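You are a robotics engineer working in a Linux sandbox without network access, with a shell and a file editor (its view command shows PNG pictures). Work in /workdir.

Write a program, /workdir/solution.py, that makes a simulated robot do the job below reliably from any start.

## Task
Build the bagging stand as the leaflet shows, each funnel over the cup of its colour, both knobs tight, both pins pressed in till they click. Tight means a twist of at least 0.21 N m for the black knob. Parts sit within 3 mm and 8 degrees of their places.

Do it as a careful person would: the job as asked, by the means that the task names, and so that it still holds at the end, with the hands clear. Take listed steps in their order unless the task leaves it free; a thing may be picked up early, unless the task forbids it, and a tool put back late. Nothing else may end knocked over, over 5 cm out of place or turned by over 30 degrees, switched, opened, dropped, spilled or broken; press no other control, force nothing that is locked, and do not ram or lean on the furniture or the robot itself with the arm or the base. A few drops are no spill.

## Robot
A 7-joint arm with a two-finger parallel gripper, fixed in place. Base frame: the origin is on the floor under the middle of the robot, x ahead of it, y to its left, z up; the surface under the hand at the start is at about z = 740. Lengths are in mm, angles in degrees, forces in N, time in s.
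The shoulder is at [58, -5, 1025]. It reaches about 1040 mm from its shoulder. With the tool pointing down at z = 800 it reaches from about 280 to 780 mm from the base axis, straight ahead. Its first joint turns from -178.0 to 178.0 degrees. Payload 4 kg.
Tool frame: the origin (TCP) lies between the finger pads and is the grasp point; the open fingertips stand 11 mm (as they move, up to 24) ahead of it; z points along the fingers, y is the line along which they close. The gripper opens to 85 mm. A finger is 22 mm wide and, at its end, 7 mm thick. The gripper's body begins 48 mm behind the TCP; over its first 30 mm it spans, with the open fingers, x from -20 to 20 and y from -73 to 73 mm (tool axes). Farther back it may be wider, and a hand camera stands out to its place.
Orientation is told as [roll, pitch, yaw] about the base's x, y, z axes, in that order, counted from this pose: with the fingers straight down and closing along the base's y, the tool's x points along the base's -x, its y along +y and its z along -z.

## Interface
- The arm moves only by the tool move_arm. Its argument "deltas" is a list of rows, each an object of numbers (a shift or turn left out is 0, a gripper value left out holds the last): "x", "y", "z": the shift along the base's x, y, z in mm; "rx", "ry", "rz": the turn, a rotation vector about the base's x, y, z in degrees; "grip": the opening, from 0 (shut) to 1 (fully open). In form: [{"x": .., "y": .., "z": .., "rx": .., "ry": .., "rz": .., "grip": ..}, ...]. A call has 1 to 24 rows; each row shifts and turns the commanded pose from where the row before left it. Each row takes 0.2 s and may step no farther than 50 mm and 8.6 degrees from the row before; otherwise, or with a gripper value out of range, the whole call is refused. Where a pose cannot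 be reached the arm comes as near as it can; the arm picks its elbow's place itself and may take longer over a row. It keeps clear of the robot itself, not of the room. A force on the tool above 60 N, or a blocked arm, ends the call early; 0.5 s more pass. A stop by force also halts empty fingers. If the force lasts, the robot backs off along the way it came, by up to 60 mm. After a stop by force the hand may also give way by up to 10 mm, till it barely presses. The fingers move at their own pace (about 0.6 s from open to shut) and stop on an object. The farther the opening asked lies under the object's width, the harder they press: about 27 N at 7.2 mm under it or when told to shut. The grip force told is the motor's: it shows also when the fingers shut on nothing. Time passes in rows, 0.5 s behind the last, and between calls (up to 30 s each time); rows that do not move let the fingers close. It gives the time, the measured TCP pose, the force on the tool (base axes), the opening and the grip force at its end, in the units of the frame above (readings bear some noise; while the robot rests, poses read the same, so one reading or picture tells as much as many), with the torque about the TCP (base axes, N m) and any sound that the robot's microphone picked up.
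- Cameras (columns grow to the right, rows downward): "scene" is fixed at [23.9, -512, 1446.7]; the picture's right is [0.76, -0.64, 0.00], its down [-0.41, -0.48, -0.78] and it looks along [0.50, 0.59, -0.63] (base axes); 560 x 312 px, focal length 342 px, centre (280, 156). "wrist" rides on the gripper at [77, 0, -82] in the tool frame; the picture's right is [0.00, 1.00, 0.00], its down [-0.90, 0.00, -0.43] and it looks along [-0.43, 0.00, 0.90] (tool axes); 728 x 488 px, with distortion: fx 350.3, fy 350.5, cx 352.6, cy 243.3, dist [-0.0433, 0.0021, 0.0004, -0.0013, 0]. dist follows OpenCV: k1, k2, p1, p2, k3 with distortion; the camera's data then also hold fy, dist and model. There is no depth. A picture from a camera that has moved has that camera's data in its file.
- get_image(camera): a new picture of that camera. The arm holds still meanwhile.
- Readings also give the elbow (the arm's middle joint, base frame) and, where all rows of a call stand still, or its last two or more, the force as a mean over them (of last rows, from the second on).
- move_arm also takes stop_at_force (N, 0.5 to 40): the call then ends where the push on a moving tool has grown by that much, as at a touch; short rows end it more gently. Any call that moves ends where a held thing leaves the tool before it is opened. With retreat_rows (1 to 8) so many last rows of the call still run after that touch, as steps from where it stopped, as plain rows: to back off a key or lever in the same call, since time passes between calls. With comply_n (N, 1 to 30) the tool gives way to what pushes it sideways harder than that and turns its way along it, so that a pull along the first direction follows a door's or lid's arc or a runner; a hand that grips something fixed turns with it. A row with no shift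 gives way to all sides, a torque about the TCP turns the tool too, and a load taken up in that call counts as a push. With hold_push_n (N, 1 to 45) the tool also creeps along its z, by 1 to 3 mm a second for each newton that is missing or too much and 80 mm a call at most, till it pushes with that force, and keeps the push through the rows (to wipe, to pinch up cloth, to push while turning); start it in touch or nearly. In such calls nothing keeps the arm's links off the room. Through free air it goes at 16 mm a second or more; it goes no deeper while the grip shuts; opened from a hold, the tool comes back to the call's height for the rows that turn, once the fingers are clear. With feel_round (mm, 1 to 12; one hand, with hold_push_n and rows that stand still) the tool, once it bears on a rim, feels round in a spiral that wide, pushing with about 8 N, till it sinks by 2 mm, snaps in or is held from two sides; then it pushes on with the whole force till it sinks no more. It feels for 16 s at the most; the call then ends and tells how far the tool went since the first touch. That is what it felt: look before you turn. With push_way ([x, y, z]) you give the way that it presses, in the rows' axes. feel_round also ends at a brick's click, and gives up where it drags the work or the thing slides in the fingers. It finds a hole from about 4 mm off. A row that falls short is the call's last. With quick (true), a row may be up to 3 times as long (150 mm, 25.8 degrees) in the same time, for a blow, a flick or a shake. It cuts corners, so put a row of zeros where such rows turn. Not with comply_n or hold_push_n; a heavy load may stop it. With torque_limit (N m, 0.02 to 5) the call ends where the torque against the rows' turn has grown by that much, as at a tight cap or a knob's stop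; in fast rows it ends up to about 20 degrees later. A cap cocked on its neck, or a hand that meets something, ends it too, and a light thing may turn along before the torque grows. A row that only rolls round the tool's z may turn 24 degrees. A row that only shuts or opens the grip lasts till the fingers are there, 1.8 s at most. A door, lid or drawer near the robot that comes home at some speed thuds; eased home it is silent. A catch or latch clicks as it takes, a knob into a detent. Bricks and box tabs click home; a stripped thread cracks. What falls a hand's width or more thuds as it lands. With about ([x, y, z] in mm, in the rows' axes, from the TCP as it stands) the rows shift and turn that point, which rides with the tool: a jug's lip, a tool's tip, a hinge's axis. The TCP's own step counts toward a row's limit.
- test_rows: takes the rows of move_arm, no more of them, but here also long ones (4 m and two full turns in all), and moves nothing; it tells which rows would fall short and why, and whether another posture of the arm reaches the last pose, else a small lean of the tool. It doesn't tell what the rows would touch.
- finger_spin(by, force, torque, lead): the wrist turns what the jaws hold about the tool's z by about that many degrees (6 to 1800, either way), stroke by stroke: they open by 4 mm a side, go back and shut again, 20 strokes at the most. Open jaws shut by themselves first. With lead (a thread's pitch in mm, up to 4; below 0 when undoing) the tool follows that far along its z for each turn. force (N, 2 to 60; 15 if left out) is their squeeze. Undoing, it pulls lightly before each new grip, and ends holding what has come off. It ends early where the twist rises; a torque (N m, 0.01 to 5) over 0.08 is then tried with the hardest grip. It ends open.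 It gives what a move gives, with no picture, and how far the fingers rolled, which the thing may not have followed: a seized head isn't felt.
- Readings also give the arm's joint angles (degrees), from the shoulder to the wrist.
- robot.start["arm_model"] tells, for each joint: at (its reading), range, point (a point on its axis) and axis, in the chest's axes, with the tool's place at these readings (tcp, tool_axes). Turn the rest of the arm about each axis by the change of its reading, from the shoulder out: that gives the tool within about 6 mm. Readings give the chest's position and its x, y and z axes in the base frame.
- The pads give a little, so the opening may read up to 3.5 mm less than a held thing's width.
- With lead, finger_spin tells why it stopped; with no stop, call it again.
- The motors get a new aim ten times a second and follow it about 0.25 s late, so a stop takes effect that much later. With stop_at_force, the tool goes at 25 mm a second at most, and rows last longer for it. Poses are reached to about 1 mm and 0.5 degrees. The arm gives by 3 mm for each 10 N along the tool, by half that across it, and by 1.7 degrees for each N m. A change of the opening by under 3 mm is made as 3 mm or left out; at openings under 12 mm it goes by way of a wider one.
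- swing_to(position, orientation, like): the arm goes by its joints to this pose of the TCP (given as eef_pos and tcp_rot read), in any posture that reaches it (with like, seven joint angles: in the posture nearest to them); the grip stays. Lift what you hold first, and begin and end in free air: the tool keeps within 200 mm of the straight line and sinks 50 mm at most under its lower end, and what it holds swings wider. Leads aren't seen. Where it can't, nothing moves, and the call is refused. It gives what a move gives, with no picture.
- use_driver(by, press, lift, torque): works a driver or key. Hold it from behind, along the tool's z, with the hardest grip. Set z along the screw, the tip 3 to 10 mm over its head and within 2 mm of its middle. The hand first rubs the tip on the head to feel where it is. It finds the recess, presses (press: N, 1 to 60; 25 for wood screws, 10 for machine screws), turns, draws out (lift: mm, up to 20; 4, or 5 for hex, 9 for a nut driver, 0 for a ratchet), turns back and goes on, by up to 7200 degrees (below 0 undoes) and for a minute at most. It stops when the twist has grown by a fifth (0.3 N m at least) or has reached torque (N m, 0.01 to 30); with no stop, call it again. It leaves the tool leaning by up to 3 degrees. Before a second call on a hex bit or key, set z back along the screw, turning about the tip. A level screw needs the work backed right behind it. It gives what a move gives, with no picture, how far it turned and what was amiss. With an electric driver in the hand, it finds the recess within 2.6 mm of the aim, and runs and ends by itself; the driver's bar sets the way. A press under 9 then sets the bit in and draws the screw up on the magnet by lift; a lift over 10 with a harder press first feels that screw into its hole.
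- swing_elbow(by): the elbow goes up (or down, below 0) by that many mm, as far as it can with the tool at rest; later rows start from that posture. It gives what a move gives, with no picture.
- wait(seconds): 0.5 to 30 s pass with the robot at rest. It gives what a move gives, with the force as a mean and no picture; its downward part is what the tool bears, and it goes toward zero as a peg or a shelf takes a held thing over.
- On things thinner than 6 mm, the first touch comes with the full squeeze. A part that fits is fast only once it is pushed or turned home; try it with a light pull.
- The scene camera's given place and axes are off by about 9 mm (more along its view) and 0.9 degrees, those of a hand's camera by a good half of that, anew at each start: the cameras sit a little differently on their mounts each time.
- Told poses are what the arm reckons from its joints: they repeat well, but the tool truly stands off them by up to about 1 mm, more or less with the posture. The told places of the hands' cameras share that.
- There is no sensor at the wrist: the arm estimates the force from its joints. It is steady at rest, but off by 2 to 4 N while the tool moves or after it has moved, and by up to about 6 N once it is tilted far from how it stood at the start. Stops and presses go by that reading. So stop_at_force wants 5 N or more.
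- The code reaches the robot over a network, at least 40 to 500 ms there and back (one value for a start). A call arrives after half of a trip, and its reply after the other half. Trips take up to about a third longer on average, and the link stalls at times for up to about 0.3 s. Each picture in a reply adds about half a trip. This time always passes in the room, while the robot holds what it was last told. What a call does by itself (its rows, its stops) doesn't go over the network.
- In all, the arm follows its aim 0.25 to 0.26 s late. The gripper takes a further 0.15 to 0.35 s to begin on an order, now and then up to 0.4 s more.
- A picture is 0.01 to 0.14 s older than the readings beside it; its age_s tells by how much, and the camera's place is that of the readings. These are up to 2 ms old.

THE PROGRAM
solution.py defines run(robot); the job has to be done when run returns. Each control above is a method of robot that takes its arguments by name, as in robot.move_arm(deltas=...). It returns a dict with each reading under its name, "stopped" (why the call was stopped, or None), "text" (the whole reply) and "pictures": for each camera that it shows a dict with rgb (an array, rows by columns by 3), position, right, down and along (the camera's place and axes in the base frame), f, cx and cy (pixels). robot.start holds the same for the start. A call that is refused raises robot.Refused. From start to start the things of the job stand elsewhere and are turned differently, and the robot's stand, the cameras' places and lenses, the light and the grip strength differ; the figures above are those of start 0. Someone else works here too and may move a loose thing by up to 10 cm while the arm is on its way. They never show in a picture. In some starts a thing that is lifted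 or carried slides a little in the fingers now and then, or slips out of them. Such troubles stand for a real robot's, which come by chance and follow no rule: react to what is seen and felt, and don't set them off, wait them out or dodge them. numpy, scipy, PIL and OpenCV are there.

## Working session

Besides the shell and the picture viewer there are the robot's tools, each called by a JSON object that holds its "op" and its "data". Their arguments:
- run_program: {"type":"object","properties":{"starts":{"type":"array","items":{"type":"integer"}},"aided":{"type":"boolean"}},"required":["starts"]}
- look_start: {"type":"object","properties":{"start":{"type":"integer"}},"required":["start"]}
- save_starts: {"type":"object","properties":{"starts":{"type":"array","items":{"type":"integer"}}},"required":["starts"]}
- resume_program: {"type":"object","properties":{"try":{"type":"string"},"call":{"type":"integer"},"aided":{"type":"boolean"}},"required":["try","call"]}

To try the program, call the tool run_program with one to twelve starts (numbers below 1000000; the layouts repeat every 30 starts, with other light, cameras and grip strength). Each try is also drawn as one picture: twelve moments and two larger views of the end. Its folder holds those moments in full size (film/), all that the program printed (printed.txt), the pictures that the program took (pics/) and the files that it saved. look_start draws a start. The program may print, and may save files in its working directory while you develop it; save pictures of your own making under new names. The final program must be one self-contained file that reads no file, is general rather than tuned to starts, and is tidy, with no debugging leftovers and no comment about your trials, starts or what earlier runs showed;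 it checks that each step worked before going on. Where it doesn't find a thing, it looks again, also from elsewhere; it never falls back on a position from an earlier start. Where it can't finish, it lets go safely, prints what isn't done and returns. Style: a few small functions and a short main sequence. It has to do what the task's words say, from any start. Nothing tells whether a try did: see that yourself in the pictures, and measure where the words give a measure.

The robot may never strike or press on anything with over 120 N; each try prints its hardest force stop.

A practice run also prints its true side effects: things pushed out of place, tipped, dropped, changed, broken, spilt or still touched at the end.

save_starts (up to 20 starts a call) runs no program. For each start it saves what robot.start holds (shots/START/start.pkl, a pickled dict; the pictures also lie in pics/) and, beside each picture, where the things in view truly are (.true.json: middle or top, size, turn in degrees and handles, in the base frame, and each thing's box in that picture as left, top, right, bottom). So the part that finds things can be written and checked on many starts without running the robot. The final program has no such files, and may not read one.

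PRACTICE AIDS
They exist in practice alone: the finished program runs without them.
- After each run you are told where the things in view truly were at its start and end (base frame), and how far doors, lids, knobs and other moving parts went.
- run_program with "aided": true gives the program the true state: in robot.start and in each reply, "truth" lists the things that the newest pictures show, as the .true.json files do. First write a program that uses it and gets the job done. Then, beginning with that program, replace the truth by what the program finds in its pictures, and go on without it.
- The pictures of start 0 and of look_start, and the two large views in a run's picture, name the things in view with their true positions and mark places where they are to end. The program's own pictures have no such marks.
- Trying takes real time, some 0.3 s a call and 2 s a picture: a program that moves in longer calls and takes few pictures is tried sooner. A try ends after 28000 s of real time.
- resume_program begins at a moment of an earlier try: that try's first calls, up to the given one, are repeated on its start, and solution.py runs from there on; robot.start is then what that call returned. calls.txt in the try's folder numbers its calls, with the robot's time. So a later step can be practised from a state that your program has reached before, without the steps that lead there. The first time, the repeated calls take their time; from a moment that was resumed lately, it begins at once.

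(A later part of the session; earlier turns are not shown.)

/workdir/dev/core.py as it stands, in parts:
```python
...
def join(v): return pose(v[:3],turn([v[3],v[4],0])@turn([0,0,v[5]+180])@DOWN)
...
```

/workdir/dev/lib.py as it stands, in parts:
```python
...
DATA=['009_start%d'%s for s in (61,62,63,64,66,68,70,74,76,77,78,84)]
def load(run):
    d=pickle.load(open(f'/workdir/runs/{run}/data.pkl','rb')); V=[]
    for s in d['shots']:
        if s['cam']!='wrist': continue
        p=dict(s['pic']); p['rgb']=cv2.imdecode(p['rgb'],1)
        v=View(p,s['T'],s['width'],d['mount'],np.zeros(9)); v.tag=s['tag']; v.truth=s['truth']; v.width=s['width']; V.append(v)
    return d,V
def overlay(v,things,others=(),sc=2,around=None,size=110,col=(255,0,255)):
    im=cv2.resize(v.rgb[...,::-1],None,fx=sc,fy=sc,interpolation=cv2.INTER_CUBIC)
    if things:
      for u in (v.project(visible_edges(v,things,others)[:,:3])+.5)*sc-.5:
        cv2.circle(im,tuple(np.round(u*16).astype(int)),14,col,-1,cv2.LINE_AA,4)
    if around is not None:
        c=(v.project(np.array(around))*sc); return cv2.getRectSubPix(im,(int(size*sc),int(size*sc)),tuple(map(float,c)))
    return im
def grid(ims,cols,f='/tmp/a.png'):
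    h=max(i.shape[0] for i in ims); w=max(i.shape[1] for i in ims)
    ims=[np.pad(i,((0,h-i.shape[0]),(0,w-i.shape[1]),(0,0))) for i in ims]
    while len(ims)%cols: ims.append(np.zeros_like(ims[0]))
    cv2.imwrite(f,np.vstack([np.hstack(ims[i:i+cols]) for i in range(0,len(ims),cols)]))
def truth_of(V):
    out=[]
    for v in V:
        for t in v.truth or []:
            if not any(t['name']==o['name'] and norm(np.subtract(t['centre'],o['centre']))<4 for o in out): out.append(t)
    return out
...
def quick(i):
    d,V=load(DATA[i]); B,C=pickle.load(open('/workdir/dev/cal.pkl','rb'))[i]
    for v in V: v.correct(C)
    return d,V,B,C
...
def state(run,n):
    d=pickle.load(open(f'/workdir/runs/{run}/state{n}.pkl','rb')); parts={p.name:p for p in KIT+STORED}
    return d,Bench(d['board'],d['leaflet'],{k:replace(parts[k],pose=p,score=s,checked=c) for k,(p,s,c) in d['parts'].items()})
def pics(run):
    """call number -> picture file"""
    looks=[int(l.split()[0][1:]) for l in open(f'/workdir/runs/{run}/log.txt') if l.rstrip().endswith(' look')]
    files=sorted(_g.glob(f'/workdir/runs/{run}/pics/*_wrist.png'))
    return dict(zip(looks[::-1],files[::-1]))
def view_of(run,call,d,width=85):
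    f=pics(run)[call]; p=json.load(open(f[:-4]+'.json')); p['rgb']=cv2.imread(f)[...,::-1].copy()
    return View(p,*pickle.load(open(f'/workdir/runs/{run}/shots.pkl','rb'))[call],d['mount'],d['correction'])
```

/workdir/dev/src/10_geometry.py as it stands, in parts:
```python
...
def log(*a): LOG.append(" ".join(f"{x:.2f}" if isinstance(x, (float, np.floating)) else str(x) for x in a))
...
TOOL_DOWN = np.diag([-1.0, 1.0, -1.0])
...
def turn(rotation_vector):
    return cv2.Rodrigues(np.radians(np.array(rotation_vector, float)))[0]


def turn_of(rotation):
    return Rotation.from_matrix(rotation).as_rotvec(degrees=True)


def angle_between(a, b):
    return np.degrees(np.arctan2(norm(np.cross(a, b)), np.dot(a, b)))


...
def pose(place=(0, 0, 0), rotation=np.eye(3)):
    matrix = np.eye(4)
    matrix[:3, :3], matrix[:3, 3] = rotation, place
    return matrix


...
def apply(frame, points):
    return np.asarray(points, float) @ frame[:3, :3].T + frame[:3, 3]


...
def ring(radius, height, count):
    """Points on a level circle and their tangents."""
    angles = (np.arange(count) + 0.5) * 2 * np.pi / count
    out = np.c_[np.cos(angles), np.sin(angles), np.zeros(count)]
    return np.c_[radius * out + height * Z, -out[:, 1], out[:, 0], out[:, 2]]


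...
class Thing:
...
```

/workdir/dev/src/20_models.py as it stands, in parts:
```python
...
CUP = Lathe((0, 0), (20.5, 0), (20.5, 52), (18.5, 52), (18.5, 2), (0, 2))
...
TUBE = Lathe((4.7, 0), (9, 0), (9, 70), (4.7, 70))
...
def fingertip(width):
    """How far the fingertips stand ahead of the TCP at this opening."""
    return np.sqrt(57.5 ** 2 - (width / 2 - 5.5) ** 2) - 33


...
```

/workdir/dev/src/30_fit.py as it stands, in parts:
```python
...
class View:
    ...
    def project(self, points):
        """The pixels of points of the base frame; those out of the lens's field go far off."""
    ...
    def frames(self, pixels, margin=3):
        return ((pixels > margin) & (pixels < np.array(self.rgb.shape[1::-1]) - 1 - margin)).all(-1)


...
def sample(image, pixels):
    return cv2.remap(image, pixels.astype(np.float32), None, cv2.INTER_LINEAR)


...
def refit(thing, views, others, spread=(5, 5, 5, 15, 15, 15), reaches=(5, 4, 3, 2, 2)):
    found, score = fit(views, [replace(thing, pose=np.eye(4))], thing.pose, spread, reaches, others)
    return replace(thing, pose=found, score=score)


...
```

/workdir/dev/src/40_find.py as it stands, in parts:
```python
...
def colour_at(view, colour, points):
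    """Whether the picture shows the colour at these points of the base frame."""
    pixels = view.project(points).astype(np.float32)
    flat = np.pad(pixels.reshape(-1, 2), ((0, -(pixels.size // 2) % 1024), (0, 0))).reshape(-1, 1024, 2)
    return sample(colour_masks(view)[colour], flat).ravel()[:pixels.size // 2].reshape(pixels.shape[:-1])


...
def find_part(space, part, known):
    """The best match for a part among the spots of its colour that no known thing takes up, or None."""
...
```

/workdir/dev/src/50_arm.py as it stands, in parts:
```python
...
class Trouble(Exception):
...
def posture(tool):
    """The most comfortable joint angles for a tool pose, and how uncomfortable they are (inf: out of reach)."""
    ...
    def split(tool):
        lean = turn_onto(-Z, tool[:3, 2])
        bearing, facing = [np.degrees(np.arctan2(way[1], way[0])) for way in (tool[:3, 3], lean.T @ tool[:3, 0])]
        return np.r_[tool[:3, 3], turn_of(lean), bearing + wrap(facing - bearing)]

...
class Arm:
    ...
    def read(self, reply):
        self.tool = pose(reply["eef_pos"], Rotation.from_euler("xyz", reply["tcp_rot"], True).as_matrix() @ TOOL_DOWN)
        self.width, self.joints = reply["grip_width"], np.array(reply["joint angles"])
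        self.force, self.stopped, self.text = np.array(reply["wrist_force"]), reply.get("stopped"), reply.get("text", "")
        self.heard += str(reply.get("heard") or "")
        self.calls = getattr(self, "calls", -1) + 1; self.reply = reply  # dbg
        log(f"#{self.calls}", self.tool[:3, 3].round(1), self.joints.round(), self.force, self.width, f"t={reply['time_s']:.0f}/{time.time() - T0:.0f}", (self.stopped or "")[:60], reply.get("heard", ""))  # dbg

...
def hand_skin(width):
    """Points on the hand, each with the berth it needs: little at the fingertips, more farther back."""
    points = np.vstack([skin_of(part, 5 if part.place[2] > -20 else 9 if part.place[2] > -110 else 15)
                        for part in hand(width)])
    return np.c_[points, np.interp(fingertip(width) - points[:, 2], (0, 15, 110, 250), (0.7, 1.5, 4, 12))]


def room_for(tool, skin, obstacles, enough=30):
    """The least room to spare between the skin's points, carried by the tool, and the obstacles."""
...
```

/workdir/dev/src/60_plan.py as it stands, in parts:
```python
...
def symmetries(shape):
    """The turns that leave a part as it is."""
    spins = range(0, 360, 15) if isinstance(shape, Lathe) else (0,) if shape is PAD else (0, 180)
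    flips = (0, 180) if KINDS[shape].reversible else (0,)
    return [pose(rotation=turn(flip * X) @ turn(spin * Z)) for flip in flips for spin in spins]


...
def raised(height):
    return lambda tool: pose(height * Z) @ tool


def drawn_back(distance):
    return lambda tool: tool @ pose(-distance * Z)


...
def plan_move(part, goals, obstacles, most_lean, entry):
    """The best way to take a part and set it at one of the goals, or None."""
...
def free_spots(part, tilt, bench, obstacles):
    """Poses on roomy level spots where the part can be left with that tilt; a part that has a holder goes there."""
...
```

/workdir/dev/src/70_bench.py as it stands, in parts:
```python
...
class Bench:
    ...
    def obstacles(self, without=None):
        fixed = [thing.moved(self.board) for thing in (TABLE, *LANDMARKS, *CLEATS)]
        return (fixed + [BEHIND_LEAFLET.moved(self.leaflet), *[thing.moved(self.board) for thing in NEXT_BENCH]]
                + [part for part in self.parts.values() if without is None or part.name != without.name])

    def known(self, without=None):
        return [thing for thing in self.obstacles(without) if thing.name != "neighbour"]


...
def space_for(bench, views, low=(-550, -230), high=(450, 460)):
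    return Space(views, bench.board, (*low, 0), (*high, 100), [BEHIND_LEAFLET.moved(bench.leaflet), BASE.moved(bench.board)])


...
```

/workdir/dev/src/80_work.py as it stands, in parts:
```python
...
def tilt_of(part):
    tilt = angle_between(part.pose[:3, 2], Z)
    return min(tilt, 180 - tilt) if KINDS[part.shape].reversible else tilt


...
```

```bash
cd /workdir && grep -v '^#' runs/021_start37/log.txt | grep -v '^board' | cut -c1-120 | sed -n '76,200p' | grep -v '^held\|^confirm'; cat > /tmp/t.py <<'E'
exec(open('/workdir/dev/lib.py').read())
L=open('/workdir/runs/021_start37/log.txt').read().split('\n')
P=pics('021_start37'); ks=sorted(P); 
print([k for k in ks if k<114])
P2=pics('021_start32'); k2=sorted(P2)[-3:]
ims=[cv2.imread(P[k]) for k in ks[14:17]]+[cv2.imread(P2[k]) for k in k2]
grid([cv2.resize(i,None,fx=.66,fy=.66,interpolation=cv2.INTER_AREA) for i in ims],3)
E
python /tmp/t.py
```

```text
plan red cup True 0.09 57 leans 0.00 0.00
lowered to -0.99
seated? red cup 0.54 [ 0.04  0.07 -1.07] 0.12 | truth [-0.   1.   0.1] tilt 180
=== state3 at call 218 time 439.10 real 740
plan left tube True 1.72 34 leans 0.00 0.00
lowered to -0.99
seated? left tube 0.73 [-0.7   0.24 -0.42] 0.51 | truth [-0.3  0.9  0.3] tilt 0
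=== state4 at call 233 time 478.60 real 834
inspected 0.54 [234.45 155.19  43.97] 0.39
plan right tube True 1.72 34 leans 0.00 0.00
lowered to -1.34
seated? right tube 0.80 [-0.36  0.46 -0.37] 0.41 | truth [0.6 1.5 0.5] tilt 0
=== state5 at call 254 time 525.40 real 946
plan bridge True 0.31 64 leans 0.00 0.00
lowered to 1.02
seated? bridge 0.58 [0.22 0.42 0.21] 0.18 | truth [-0.6  1.8  0.4] tilt 0
=== state6 at call 270 time 553.40 real 1012
plan left washer True 2.38 38 leans 12.00 12.00
lowered to -0.79
seated? left washer 0.63 [ 0.05  0.3  -0.11] 0.12 | truth [-0.2  0.9  0.5] tilt 0
=== state7 at call 283 time 580.00 real 1071
plan right washer True 1.67 38 leans 12.00 12.00
lowered to -1.46
seated? right washer 0.69 [-0.13  0.63 -0.04] 0.06 | truth [0.3 1.4 0.6] tilt 0
=== state8 at call 298 time 606.80 real 1150
plan left knob True 0.38 45 leans 0.00 0.00
knob touches at 10.86
=== state9 at call 311 time 634.00 real 1247
plan right knob True 0.38 45 leans 0.00 0.00
knob touches at 7.25
=== state10 at call 325 time 664.20 real 1348
plan blue funnel True 1.68 72 leans 12.00 12.00
lowered to 0.06
seated? blue funnel 0.76 [ 0.42  0.22 -0.41] 0.09 | truth [0.6 1.1 0.5] tilt 0
=== state11 at call 339 time 692.80 real 1418
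plan yellow funnel True 0.03 72 leans 0.00 0.00
lowered to -1.56
seated? yellow funnel 0.82 [ 0.27  0.33 -0.43] 0.31 | truth [0.4 1.2 0.2] tilt 0
=== state12 at call 352 time 717.90 real 1477
plan red funnel True 0.05 72 leans 0.30 0.00
lowered to 0.23
seated? red funnel 0.82 [ 0.44  0.31 -0.32] 0.04 | truth [0.8 2.  0.7] tilt 0
=== state13 at call 365 time 744.00 real 1552
plan far pin True 0.72 22 leans 12.00 12.00
felt {} 9.26 None
felt {'feel_round': 3} 2.76 [-1.1, -1.5, -6.4]
pressed snap -1.64
seated? far pin 0.75 [ 0.4   0.83 -0.11] 0.09 | truth [1.8 1.5 0.8] tilt 3
=== state14 at call 386 time 784.40 real 1777
plan near pin True 0.04 22 leans 0.00 0.00
felt {} 11.11 None
felt {'feel_round': 3} 4.21 [0.6, -1.6, -7.1]
pressed snap 0.21
seated? near pin 0.71 [ 0.53  0.73 -0.13] 0.12 | truth [0.6 1.5 0.5] tilt 3
=== state15 at call 403 time 820.20 real 1978
plan pad True 2.35 72 leans 0.00 5.50
lowered to -0.14
seated? pad 0.84 [-0.88  0.39 -1.42] 1.38 | truth [-2.4  1.2 -0.1] tilt 0
=== state16 at call 420 time 851.60 real 2064
plan keeper True 1.41 34 leans 12.00 12.00
lowered to -0.05
seated? keeper 0.83 [-0.02  0.48 -0.94] 0.09 | truth [0.8 1.9 0.7] tilt 0
=== state17 at call 434 time 878.60 real 2133
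[3, 5, 7, 9, 11, 13, 15, 17, 19, 21, 23, 25, 27, 29, 31, 33, 35, 39, 45, 51, 57, 63, 70, 76, 79, 81, 83, 85, 87, 89, 91, 97, 103, 109]
```

View /tmp/a.png

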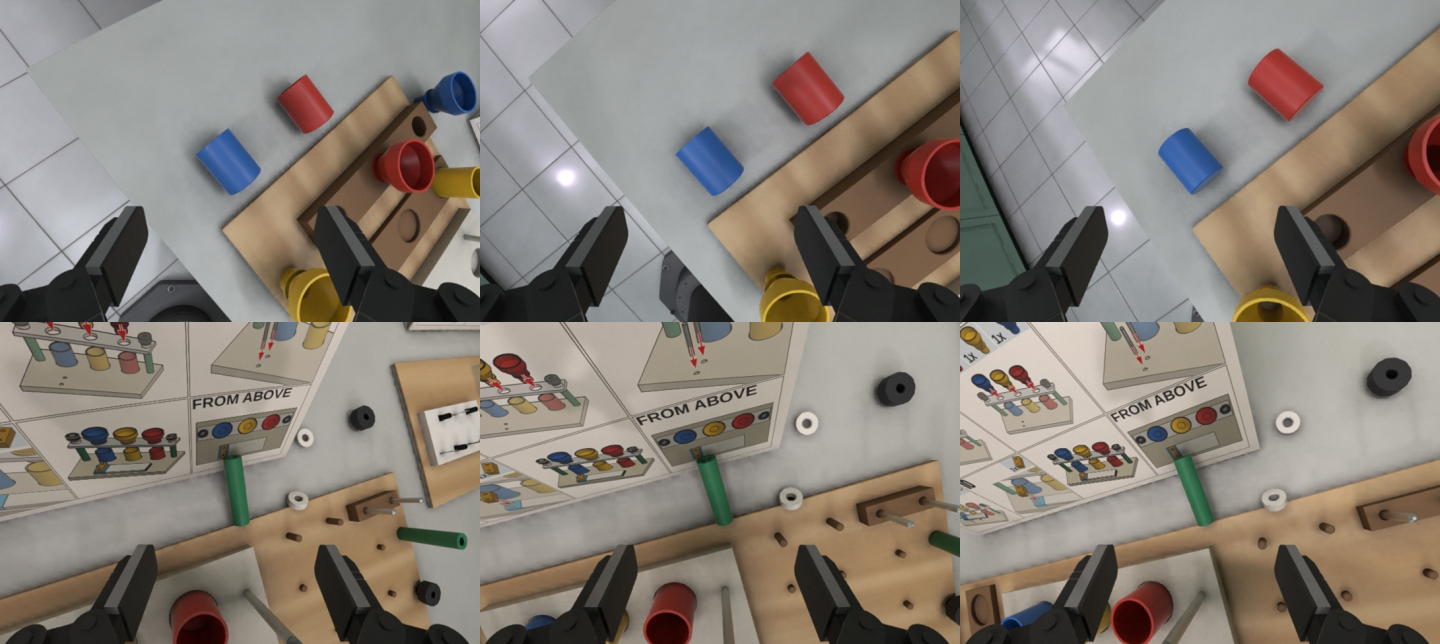

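```bash
cd /workdir
python - <<'E'
import json,pickle
t=json.load(open('shots/2/pics/000_scene.true.json'))
print(t.keys()); 
for x in t['things']:
    if x['tilt']>5: print(x)
d=pickle.load(open('shots/2/start.pkl','rb')); print([ (j['range']) for j in d['arm_model']['joints']] if 'joints' in d['arm_model'] else d['arm_model'])
E
python dev/lay.py | python -c "
import sys,re
for l in sys.stdin:
    if l.startswith('=='): print(l.split()[1],l.split('robot in board')[1].split('eef')[0],end=' ')
    else: print(' '.join(w for w in l.split() if ',T' in w))
" | head -30
```

```text
dict_keys(['time_s', 'things'])
{'name': 'red catch cup', 'centre': [131.0, 577.0, 771.0], 'size': [41.0, 41.0, 52.0], 'yaw': 21.0, 'tilt': 21, 'foot_top_z': [737.0, 805.0], 'box': [187, 94, 203, 113]}
{'name': 'spacer tube', 'centre': [682.0, 383.0, 761.0], 'size': [18.0, 18.0, 70.0], 'yaw': -101.0, 'tilt': 69, 'foot_top_z': [738.0, 784.0], 'box': [342, 170, 366, 190]}
{'name': 'thick washer', 'centre': [711.0, 313.0, 750.0], 'size': [22.0, 22.0, 8.0], 'yaw': 118.0, 'tilt': 47, 'foot_top_z': [737.0, 764.0], 'box': [357, 200, 366, 208]}
{'at': [65.87, 17.65, -0.78, 86.15, 0.24, 76.21, 113.34], 'range': [[-175.0, 175.0], [-126.0, 126.0], [-175.0, 175.0], [2.0, 145.0], [-175.0, 175.0], [-117.0, 117.0], [-175.0, 175.0]], 'point': [[60.0, 0.0, -128.4], [64.9, -2.2, 0.0], [96.8, 53.4, 200.5], [117.0, 114.1, 401.0], [191.3, 302.5, 351.3], [231.9, 397.1, 326.1], [231.7, 397.1, 158.6]], 'axis': [[0.0, 0.0, 1.0], [-0.9126, 0.4088, 0.0], [-0.1239, -0.2766, -0.9529], [-0.9179, 0.3969, 0.0041], [-0.3846, -0.8918, 0.2384], [-0.9183, 0.396, 0.0001], [0.0002, 0.0001, 1.0]], 'slides': [False, False, False, False, False, False, False], 'tcp': [231.7, 397.1, 16.6], 'tool_axes': [[-1.0, -0.0002, 0.0002], [-0.0002,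 1.0, -0.0001], [-0.0002, -0.0001, -1.0]]}
0  [ 130. -460.]  Bfunnel(-263,103,40,T5) knob(300,-171,10,T10)
1  [  30. -510.]  washer(371,165,9,T34) keeper(382,75,12,T13) knob(384,18,12,T45)
2  [ -70. -560.]  Rcup(-385,-60,31,T21) tube(141,193,21,T69) washer(211,164,10,T47)
3  [ -70. -509.]  Bcup(-132,-178,30,T17) Rfunnel(-426,-125,21,T71)
4  [  80. -509.]  Bfunnel(-358,221,21,T71) Yfunnel(-429,-32,21,T71) Rfunnel(-337,58,40,T5) knob(360,172,12,T45) knob(383,3,12,T45)
5  [  30. -510.]  Yfunnel(-403,-52,21,T71)
6  [  30. -510.]  Yfunnel(-393,-69,21,T71) Rcup(67,-178,30,T17) tube(237,202,9,T90) tube(282,203,9,T90) washer(10,167,9,T33)
7  [  80. -509.]  Bcup(-420,-114,20,T90) Rcup(-417,-4,20,T90)
8  [ 130. -460.]  Bcup(-418,-119,20,T90) Rfunnel(-418,41,21,T71) keeper(385,-7,11,T14)
9  [ 130. -460.]  Rfunnel(-340,22,40,T4) tube(-46,194,17,T75)
10  [ -20. -510.]  Rcup(-419,-71,20,T90) Rfunnel(-399,91,21,T71) washer(132,164,10,T44) keeper(138,-171,11,T20) knob(45,-169,12,T46)
11  [  80. -560.]  Bcup(-116,-179,30,T17) Rcup(-416,-119,20,T90) Rfunnel(-340,42,40,T4) keeper(109,-175,12,T13) knob(384,90,12,T45)
12  [  30. -510.]  Ycup(-419,95,20,T90) Yfunnel(-339,-10,40,T4)
13  [ 130. -460.]  Yfunnel(-399,-113,21,T71) Rfunnel(-390,-44,21,T71) washer(374,135,10,T45)
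14  [ -20. -510.]  Bfunnel(-399,191,21,T71) Yfunnel(-275,-105,40,T5) washer(290,164,10,T44) keeper(380,-31,10,T33) knob(369,186,14,T90) knob(209,-13,18,T3)
15  [ -20. -560.]  Rcup(-28,-176,31,T19) tube(177,208,9,T90) knob(49,-171,12,T35)
16  [ 130. -510.]  Rcup(-419,-8,21,T90) knob(378,107,13,T49) knob(378,-1,13,T51)
17  [ -70. -460.]  Ycup(-420,124,21,T90) Rcup(-158,-178,31,T17) tube(42,195,16,T78) washer(374,100,10,T45)
18  [ 130. -510.]  Rcup(-81,-178,31,T18) Rfunnel(-409,28,21,T71) tube(194,191,27,T56) washer(85,164,10,T44) tube(139,189,27,T55) keeper(78,-181,9,T90) knob(198,-171,10,T10)
19  [  80. -509.]  Bcup(-421,-5,20,T90)
20  [ 330. -460.]  Bfunnel(-308,206,21,T71) tube(243,200,9,T90) washer(99,164,10,T45) keeper(376,24,13,T18)
21  [ -20. -560.]  washer(296,165,10,T44) knob(381,7,10,T10)
22  [  30. -460.]  Bfunnel(-263,100,40,T5) Rcup(1,-178,31,T18) Rfunnel(-398,49,21,T71)
23  [ 130. -510.]  Yfunnel(-408,-95,21,T71)
24  [ -70. -509.]  Bfunnel(-400,145,21,T71) Rcup(-387,-77,31,T18) tube(409,164,18,T73)
25  [ -20. -560.]  Bcup(-210,-178,30,T17) Rcup(-87,-178,31,T17) Rfunnel(-414,34,21,T71) knob(311,172,10,T10)
26  [  80. -509.]  Rcup(-72,-181,30,T15) Rfunnel(-411,106,21,T71) knob(207,-19,19,T6)
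27  [ -70. -560.]  Bfunnel(-299,213,21,T71) Rcup(-29,-178,31,T17) keeper(375,-40,14,T16)
28  [  80. -460.]  Bfunnel(-337,153,40,T5) Rcup(-416,-130,20,T90) tube(47,195,9,T90)
29  [  80. -509.]  Rcup(-390,70,30,T17) washer(136,166,10,T40) knob(323,172,10,T10) knob(380,36,10,T10)
```

```bash
cd /workdir && cat > /tmp/t.py <<'E'
exec(open('/workdir/dev/lib.py').read())
d,bench=state('021_start32',3)
part=bench.parts['left tube']; Bi=inv(bench.board)
print((Bi@part.pose).round(2), (Bi@bench.leaflet)[:3,3], turn_of((Bi@bench.leaflet)[:3,:3]))
obs=bench.obstacles(part)
def why(tool,skin,obs):
    r=[(room_for(tool,skin,[o],30),o.name) for o in obs]; return min(r)
for z in (22,8,-8,-22):
  for depth in (3,):
    for lean in range(40,120,6):
        best=None
        for way in symmetries(TUBE):
            if way[2,2]<0: continue
          # both camera sides
            for sgn in (1,-1):
                g=pose((0,0,z),turn(sgn*lean*Y)@TOOL_DOWN)@pose((depth-fingertip(18))*Z)
                tool=part.pose@pose(rotation=turn(180*(part.pose[2,2]<0)*X))@way@g
                if tool[2,2]>-.4: continue
                r=min(why(w(tool),hand_skin(26),obs) for w in (raised(20),drawn_back(0),drawn_back(15),drawn_back(45)))
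                c=posture(tool)[1]
                if np.isfinite(c) and (best is None or r>best[0]): best=(r,round(c,2),(Bi@tool)[:3,2].round(2),(Bi@tool)[:3,0].round(1))
        if best and best[0][0]>-6: print(z,depth,lean,best)
E
python /tmp/t.py
```

```text
[[  0.27   0.96  -0.   143.09]
 [  0.35  -0.1   -0.93 192.28]
 [ -0.9    0.25  -0.36  22.82]
 [  0.     0.     0.     1.  ]] [  5.43 220.82  -0.63] [ 0.45  0.   -1.19]
22 3 76 ((np.float64(1.9337412732437997), 'leaflet'), np.float64(1.61), array([ 0.49,  0.08, -0.87]), array([-0.1, -1. , -0.2]))
22 3 82 ((np.float64(6.540757684407334), 'leaflet'), np.float64(0.01), array([ 0.01,  0.23, -0.97]), array([0. , 1. , 0.2]))
22 3 88 ((np.float64(9.860815965078633), 'leaflet'), np.float64(0.02), array([ 0.01,  0.33, -0.94]), array([0. , 0.9, 0.3]))
22 3 94 ((np.float64(6.62919759569711), 'leaflet'), np.float64(0.12), array([-0.25,  0.42, -0.87]), array([0. , 0.9, 0.4]))
22 3 100 ((np.float64(7.3948185308584895), 'leaflet'), np.float64(0.62), array([-0.25,  0.51, -0.82]), array([-0. , -0.9, -0.5]))
22 3 106 ((np.float64(8.247128400455939), 'leaflet'), np.float64(0.29), array([-0.24,  0.6 , -0.77]), array([0.1, 0.8, 0.6]))
22 3 112 ((np.float64(5.344027247738768), 'leaflet'), np.float64(0.54), array([-0.46,  0.64, -0.61]), array([0.2, 0.7, 0.6]))
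22 3 118 ((np.float64(4.6348144018248325), 'right washer'), np.float64(0.76), array([-0.43,  0.72, -0.54]), array([0.2, 0.7, 0.7]))
8 3 70 ((np.float64(-0.19361655993977944), 'rod'), np.float64(3.04), array([ 0.25,  0.01, -0.97]), array([-0.1, -1. , -0. ]))
8 3 76 ((np.float64(11.149798447360471), 'leaflet'), np.float64(1.05), array([ 0.49,  0.08, -0.87]), array([-0.1, -1. , -0.2]))
8 3 82 ((np.float64(14.60659122941603), 'leaflet'), np.float64(0.8), array([-0.25,  0.22, -0.94]), array([ 0. , -1. , -0.2]))
8 3 88 ((np.float64(14.157463242404479), 'table'), np.float64(0.66), array([-0.25,  0.32, -0.91]), array([ 0. , -0.9, -0.3]))
8 3 94 ((np.float64(13.230484099156516), 'table'), np.float64(0.63), array([-0.25,  0.42, -0.87]), array([-0. , -0.9, -0.4]))
8 3 100 ((np.float64(12.379754653949671), 'table'), np.float64(0.62), array([-0.25,  0.51, -0.82]), array([-0. , -0.9, -0.5]))
8 3 106 ((np.float64(6.216855086151612), 'right washer'), np.float64(0.65), array([-0.47,  0.56, -0.68]), array([-0.1, -0.8, -0.6]))
8 3 112 ((np.float64(0.9685851955954647), 'right washer'), np.float64(0.71), array([-0.46,  0.64, -0.61]), array([-0.2, -0.7, -0.6]))
8 3 118 ((np.float64(-4.0422433442627055), 'rod'), np.float64(0.79), array([-0.43,  0.72, -0.54]), array([0.2, 0.7, 0.7]))
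-8 3 70 ((np.float64(6.534528756094839), 'table'), np.float64(1.89), array([ 0.47, -0.03, -0.88]), array([-0.2, -1. , -0.1]))
-8 3 76 ((np.float64(10.431375785581103), 'rod'), np.float64(0.01), array([ 0.01,  0.13, -0.99]), array([0. , 1. , 0.1]))
-8 3 82 ((np.float64(9.344832420791125), 'table'), np.float64(0.67), array([-0.25,  0.22, -0.94]), array([ 0. , -1. , -0.2]))
-8 3 88 ((np.float64(8.351759756978286), 'table'), np.float64(0.64), array([-0.25,  0.32, -0.91]), array([ 0. , -0.9, -0.3]))
-8 3 94 ((np.float64(7.42478061373033), 'table'), np.float64(0.62), array([-0.25,  0.42, -0.87]), array([-0. , -0.9, -0.4]))
-8 3 100 ((np.float64(2.1145089802723906), 'right washer'), np.float64(0.63), array([-0.49,  0.47, -0.73]), array([-0.1, -0.9, -0.5]))
-8 3 106 ((np.float64(1.4444564335262062), 'rod'), np.float64(0.65), array([-0.47,  0.56, -0.68]), array([-0.1, -0.8, -0.6]))
-8 3 112 ((np.float64(-5.442243344262706), 'rod'), np.float64(0.71), array([-0.46,  0.64, -0.61]), array([-0.2, -0.7, -0.6]))
-8 3 118 ((np.float64(-5.842243344262705), 'rod'), np.float64(0.82), array([-0.43,  0.72, -0.54]), array([0.2, 0.7, 0.7]))
-22 3 70 ((np.float64(2.318681402635015), 'board'), np.float64(0.46), array([ 0.01,  0.02, -1.  ]), array([0., 1., 0.]))
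-22 3 76 ((np.float64(1.642224375703239), 'board'), np.float64(0.96), array([-0.24,  0.12, -0.96]), array([ 0.1, -1. , -0.1]))
-22 3 82 ((np.float64(1.5095551691900322), 'board'), np.float64(0.66), array([-0.25,  0.22, -0.94]), array([ 0. , -1. , -0.2]))
-22 3 88 ((np.float64(1.1897339425261741), 'board'), np.float64(0.63), array([-0.25,  0.32, -0.91]), array([ 0. , -0.9, -0.3]))
-22 3 94 ((np.float64(-1.6766243364097853), 'rod'), np.float64(0.61), array([-0.25,  0.42, -0.87]), array([-0. , -0.9, -0.4]))
-22 3 100 ((np.float64(-2.7135342728352656), 'table'), np.float64(0.62), array([-0.49,  0.47, -0.73]), array([-0.1, -0.9, -0.5]))
-22 3 106 ((np.float64(-5.4447844735708095), 'rod'), np.float64(0.65), array([-0.47,  0.56, -0.68]), array([-0.1, -0.8, -0.6]))
```

```bash
cd /workdir && cat > /tmp/t.py <<'E'
exec(open('/workdir/dev/lib.py').read())
d,bench=state('021_start32',3)
part=bench.parts['left tube']; Bi=inv(bench.board)
V=[view_of('021_start32',k,d) for k in sorted(pics('021_start32'))[-3:]]
middle=apply(Bi,part.place)[:2]
f=find_part(space_for(bench,V,middle-60,middle+60),part,bench.known(part))
print(f.score,apply(Bi,f.place),tilt_of(f))
g=refit(part,V,bench.known(part)); print(g.score,apply(Bi,g.place),tilt_of(g))
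grid([overlay(v,[t],bench.known(part),4,t.place,110) for t in (f,g) for v in V],3)
for p in (f,g):
    t=time.time(); obs=bench.obstacles(p)
    for tilt in (0,90):
        sp=free_spots(p,tilt,bench,obs); pl=plan_move(p,sp,obs,90,0)
        print(tilt,len(sp),pl and pl.cost,time.time()-t,[apply(Bi,s[:3,3]).round() for s in sp[::len(sp)//4]])
E
python /tmp/t.py
```

```text
0.4819489826176421 [142.14 193.64  18.89] 74.84056007886923
0.63776888847149 [142.66 192.69  21.66] 67.60322154263692
0 8 None 1.8872315883636475 [array([-120.,   10.,   60.]), array([120.,  10.,  60.]), array([-40.,  10.,  60.]), array([40., 10., 60.])]Traceback (most recent call last):
  File "/tmp/t.py", line 14, in <module>
    print(tilt,len(sp),pl and pl.cost,time.time()-t,[apply(Bi,s[:3,3]).round() for s in sp[::len(sp)//4]])
                                                                                        ~~^^^^^^^^^^^^^^
ValueError: slice step cannot be zero
```

View /tmp/a.png

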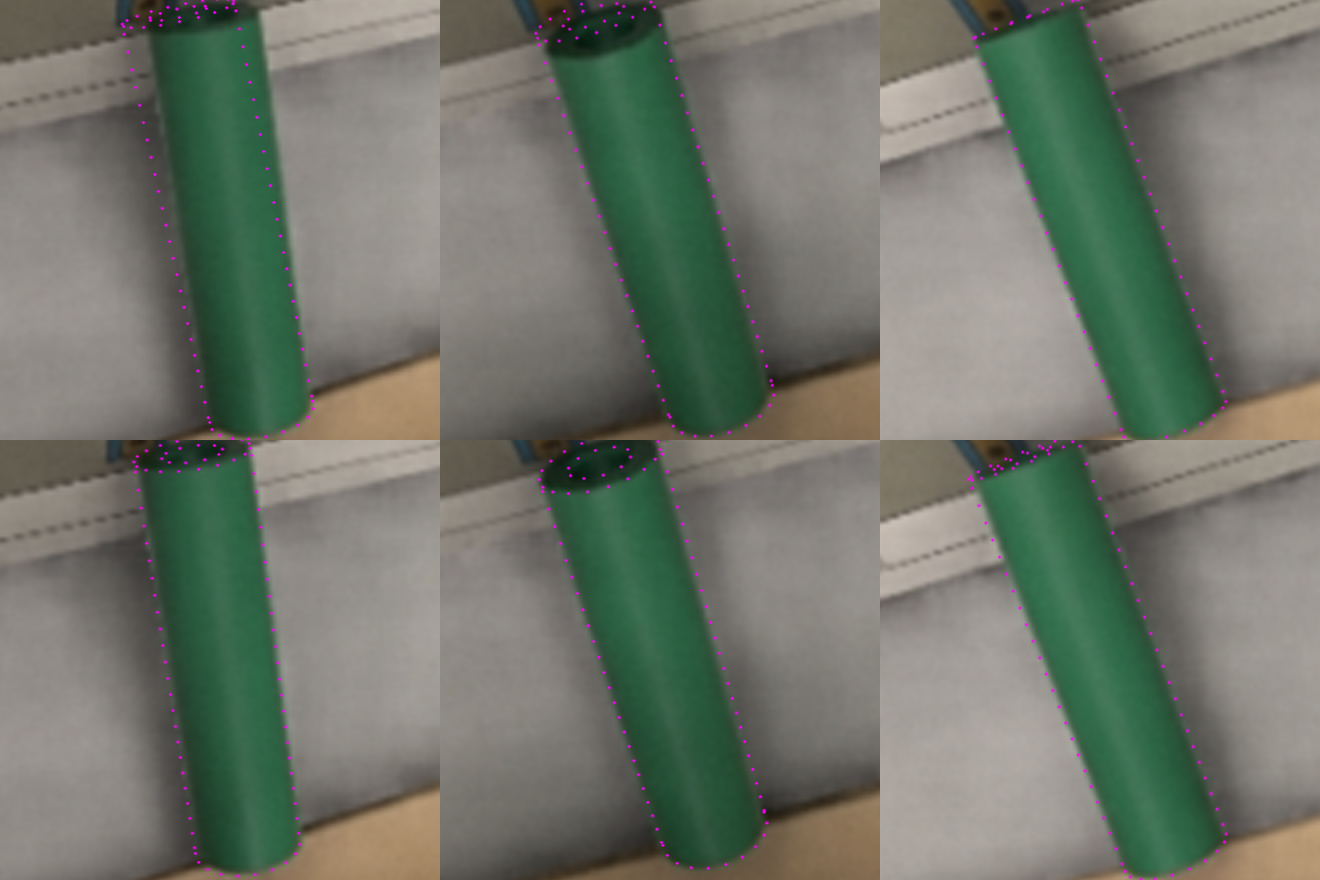

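```bash
cd /workdir && cat > /tmp/t.py <<'E'
exec(open('/workdir/dev/lib.py').read())
def uneven(cup,view):
    points = apply(cup.pose, np.vstack([ring(r, CUP.half[2], 24)[:, :3] for r in (4, 9, 13, 16.5)]))
    if colour_at(view,'free',points).mean()<.95: return None
    shade = np.log(sample(view.smooth, view.project(points)[None])[0].sum(1) + 20)
    return np.ptp(np.percentile(shade, (10, 90)))
import re
for run in ('021_start37','021_start32','015_start0'):
    L=open(f'/workdir/runs/{run}/log.txt').read().split('\n'); P=pics(run)
    d,bench=state(run,3); call=None
    if not os.path.exists(f'/workdir/runs/{run}/shots.pkl'): continue
    for l in L:
        if l.endswith(' look'): call=int(l.split()[0][1:])
        if l.startswith('seated?') and 'cup' in l:
            name=' '.join(l.split()[1:3]); v=view_of(run,call,d); print(run,name,uneven(bench.parts[name],v),l[-9:])
for i in range(12):
    d,V,B,C=quick(i); out=[]
    for t in truth_of(V):
        if 'cup' in t['name'] and t['tilt']<3:
            cup=Thing('c',CUP,pose(t['centre'])); u=[(uneven(cup,v),angle_between(v.eye-cup.place,Z)) for v in V]
            u=[(a,b) for a,b in u if a is not None and b<35]
            out.append(t['name'][:3]+' '+' '.join('%.2f'%a for a,b in u))
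    print(DATA[i],' | '.join(out))
E
python /tmp/t.py
```

```text
021_start37 blue cup 0.15260934829711914  tilt 180
021_start37 yellow cup 0.5905733108520508 4] tilt 0
021_start37 red cup 0.31507277488708496  tilt 180
021_start32 blue cup 0.5579471588134766 2] tilt 0
021_start32 yellow cup 0.7505266666412354 9] tilt 0
021_start32 red cup 0.5123807191848755 9] tilt 0
015_start0 blue cup 0.41789865493774414 6] tilt 0
015_start0 yellow cup 0.8789265155792236 5] tilt 0
015_start0 red cup 0.5176874399185181 7] tilt 0
009_start61 blu 0.85 0.76 0.64 | yel 0.42 0.63 | red 0.42 0.61 0.34
009_start62 blu 0.80 0.46 0.43 | yel 0.35 0.48
009_start63 yel 0.39 0.35 | red 0.60 0.57 0.74 0.65 0.60
009_start64 blu 0.70 | yel 0.71 0.81 | red 0.69
009_start66 blu 0.74 0.67 | yel 0.36 0.37
009_start68 yel 0.37 0.66 | red 0.67 0.56 0.48
009_start70 blu 0.51 0.60 0.60 | yel 0.46 0.45
009_start74 blu 0.38 0.81 0.57 | yel 0.40 0.28 0.43 | red 0.41 0.64 0.49 0.52
009_start76 blu 1.02 0.64 0.97 | yel 0.66
009_start77 blu 0.89
009_start78 blu 0.61 | yel 0.48
009_start84 blu 0.92 0.76 | yel 0.35 0.61
```

```bash
cd /workdir && cat > /tmp/t.py <<'E'
exec(open('/workdir/dev/lib.py').read())
run='021_start37'
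L=open(f'/workdir/runs/{run}/log.txt').read().split('\n'); P=pics(run)
d,bench=state(run,3); ims=[]
for l in L:
    if l.endswith(' look'): call=int(l.split()[0][1:])
    if l.startswith('seated?') and 'cup' in l:
        name=' '.join(l.split()[1:3]); v=view_of(run,call,d); ims.append(overlay(v,[],(),2,bench.parts[name].place+20*Z,180))
for c in (103,76,91):
    v=view_of(run,c,d); ims.append(overlay(v,[],(),1.5,apply(v.tool,(0,0,60)),240))
grid(ims,3)
E
python /tmp/t.py
```

```text
(no output)
```

View /tmp/a.png

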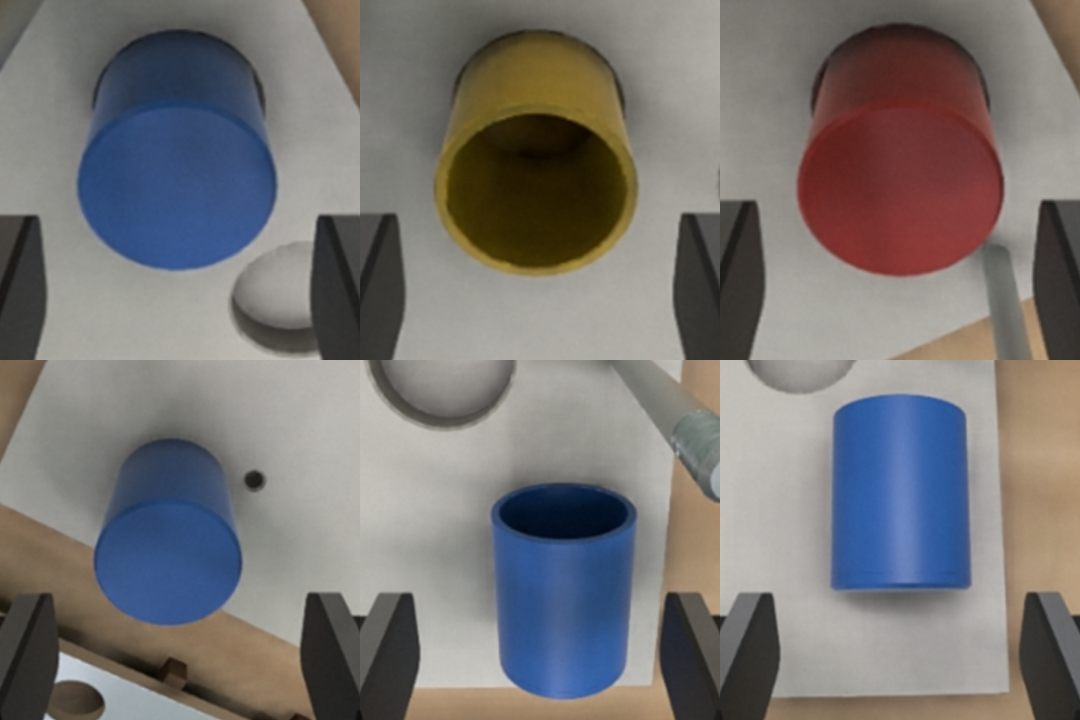

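```bash
cd /workdir && cat > /tmp/t.py <<'E'
exec(open('/workdir/dev/lib.py').read())
def hollow(cup,view):
    rings = apply(cup.pose, [ring(r, CUP.half[2], 24)[:, :3] for r in (19.5, 16)])
    if colour_at(view,'free',rings).mean()<.95: return None
    rim,inside=np.log(sample(view.smooth, view.project(rings)).max(2)+10)
    return np.median(rim-inside)
for run in ('021_start37','021_start32','015_start0'):
    L=open(f'/workdir/runs/{run}/log.txt').read().split('\n'); P=pics(run)
    d,bench=state(run,3); call=None
    for l in L:
        if l.endswith(' look'): call=int(l.split()[0][1:])
        if l.startswith('seated?') and 'cup' in l:
            name=' '.join(l.split()[1:3]); v=view_of(run,call,d); print(run,name,hollow(refit(bench.parts[name],[v],[],(2,2,.5,1,1,1)),v),l[-9:])
for i in range(12):
    d,V,B,C=quick(i); out=[]
    for t in truth_of(V):
        if 'cup' in t['name'] and t['tilt']<3:
            cup=Thing('c',CUP,pose(t['centre'])); u=[(hollow(refit(cup,[v],[],(2,2,.5,1,1,1)),v),angle_between(v.eye-cup.place,Z)) for v in V if v.frames(v.project(cup.place))]
            u=[(a,b) for a,b in u if a is not None and b<35]
            out.append(t['name'][:3]+' '+' '.join('%.2f'%a for a,b in u))
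    print(DATA[i],' | '.join(out))
E
python /tmp/t.py
```

```text
021_start37 blue cup -0.025602102  tilt 180
021_start37 yellow cup 0.8039851 4] tilt 0
021_start37 red cup -0.022711039  tilt 180
021_start32 blue cup 0.9244286 2] tilt 0
021_start32 yellow cup 0.8706429 9] tilt 0
021_start32 red cup 0.85121596 9] tilt 0
015_start0 blue cup 0.80976903 6] tilt 0
015_start0 yellow cup 0.6660969 5] tilt 0
015_start0 red cup 0.738884 7] tilt 0
009_start61 blu 0.73 0.77 | yel 0.66 0.70 | red 0.76 0.77
009_start62 blu 0.79 0.80 | yel 0.73 0.78
009_start63 yel 0.83 0.71 | red 0.73 0.86 0.87 0.88
009_start64 blu 0.86 | yel 0.66 0.61 | red 0.84
009_start66 blu 0.79 | yel 0.72 0.62
009_start68 yel 0.56 0.56 | red 0.62 0.64 0.79
009_start70 blu 0.65 0.71 0.91 | yel 0.59 0.55
009_start74 blu 0.47 0.77 0.79 | yel 0.56 0.70 0.60 | red 0.63 0.75 0.75 0.83
009_start76 blu 0.69 0.76 | yel 0.68
009_start77 blu 0.82
009_start78 blu 0.94 | yel 0.80
009_start84 blu 0.77 0.64 | yel 0.46 0.43
```

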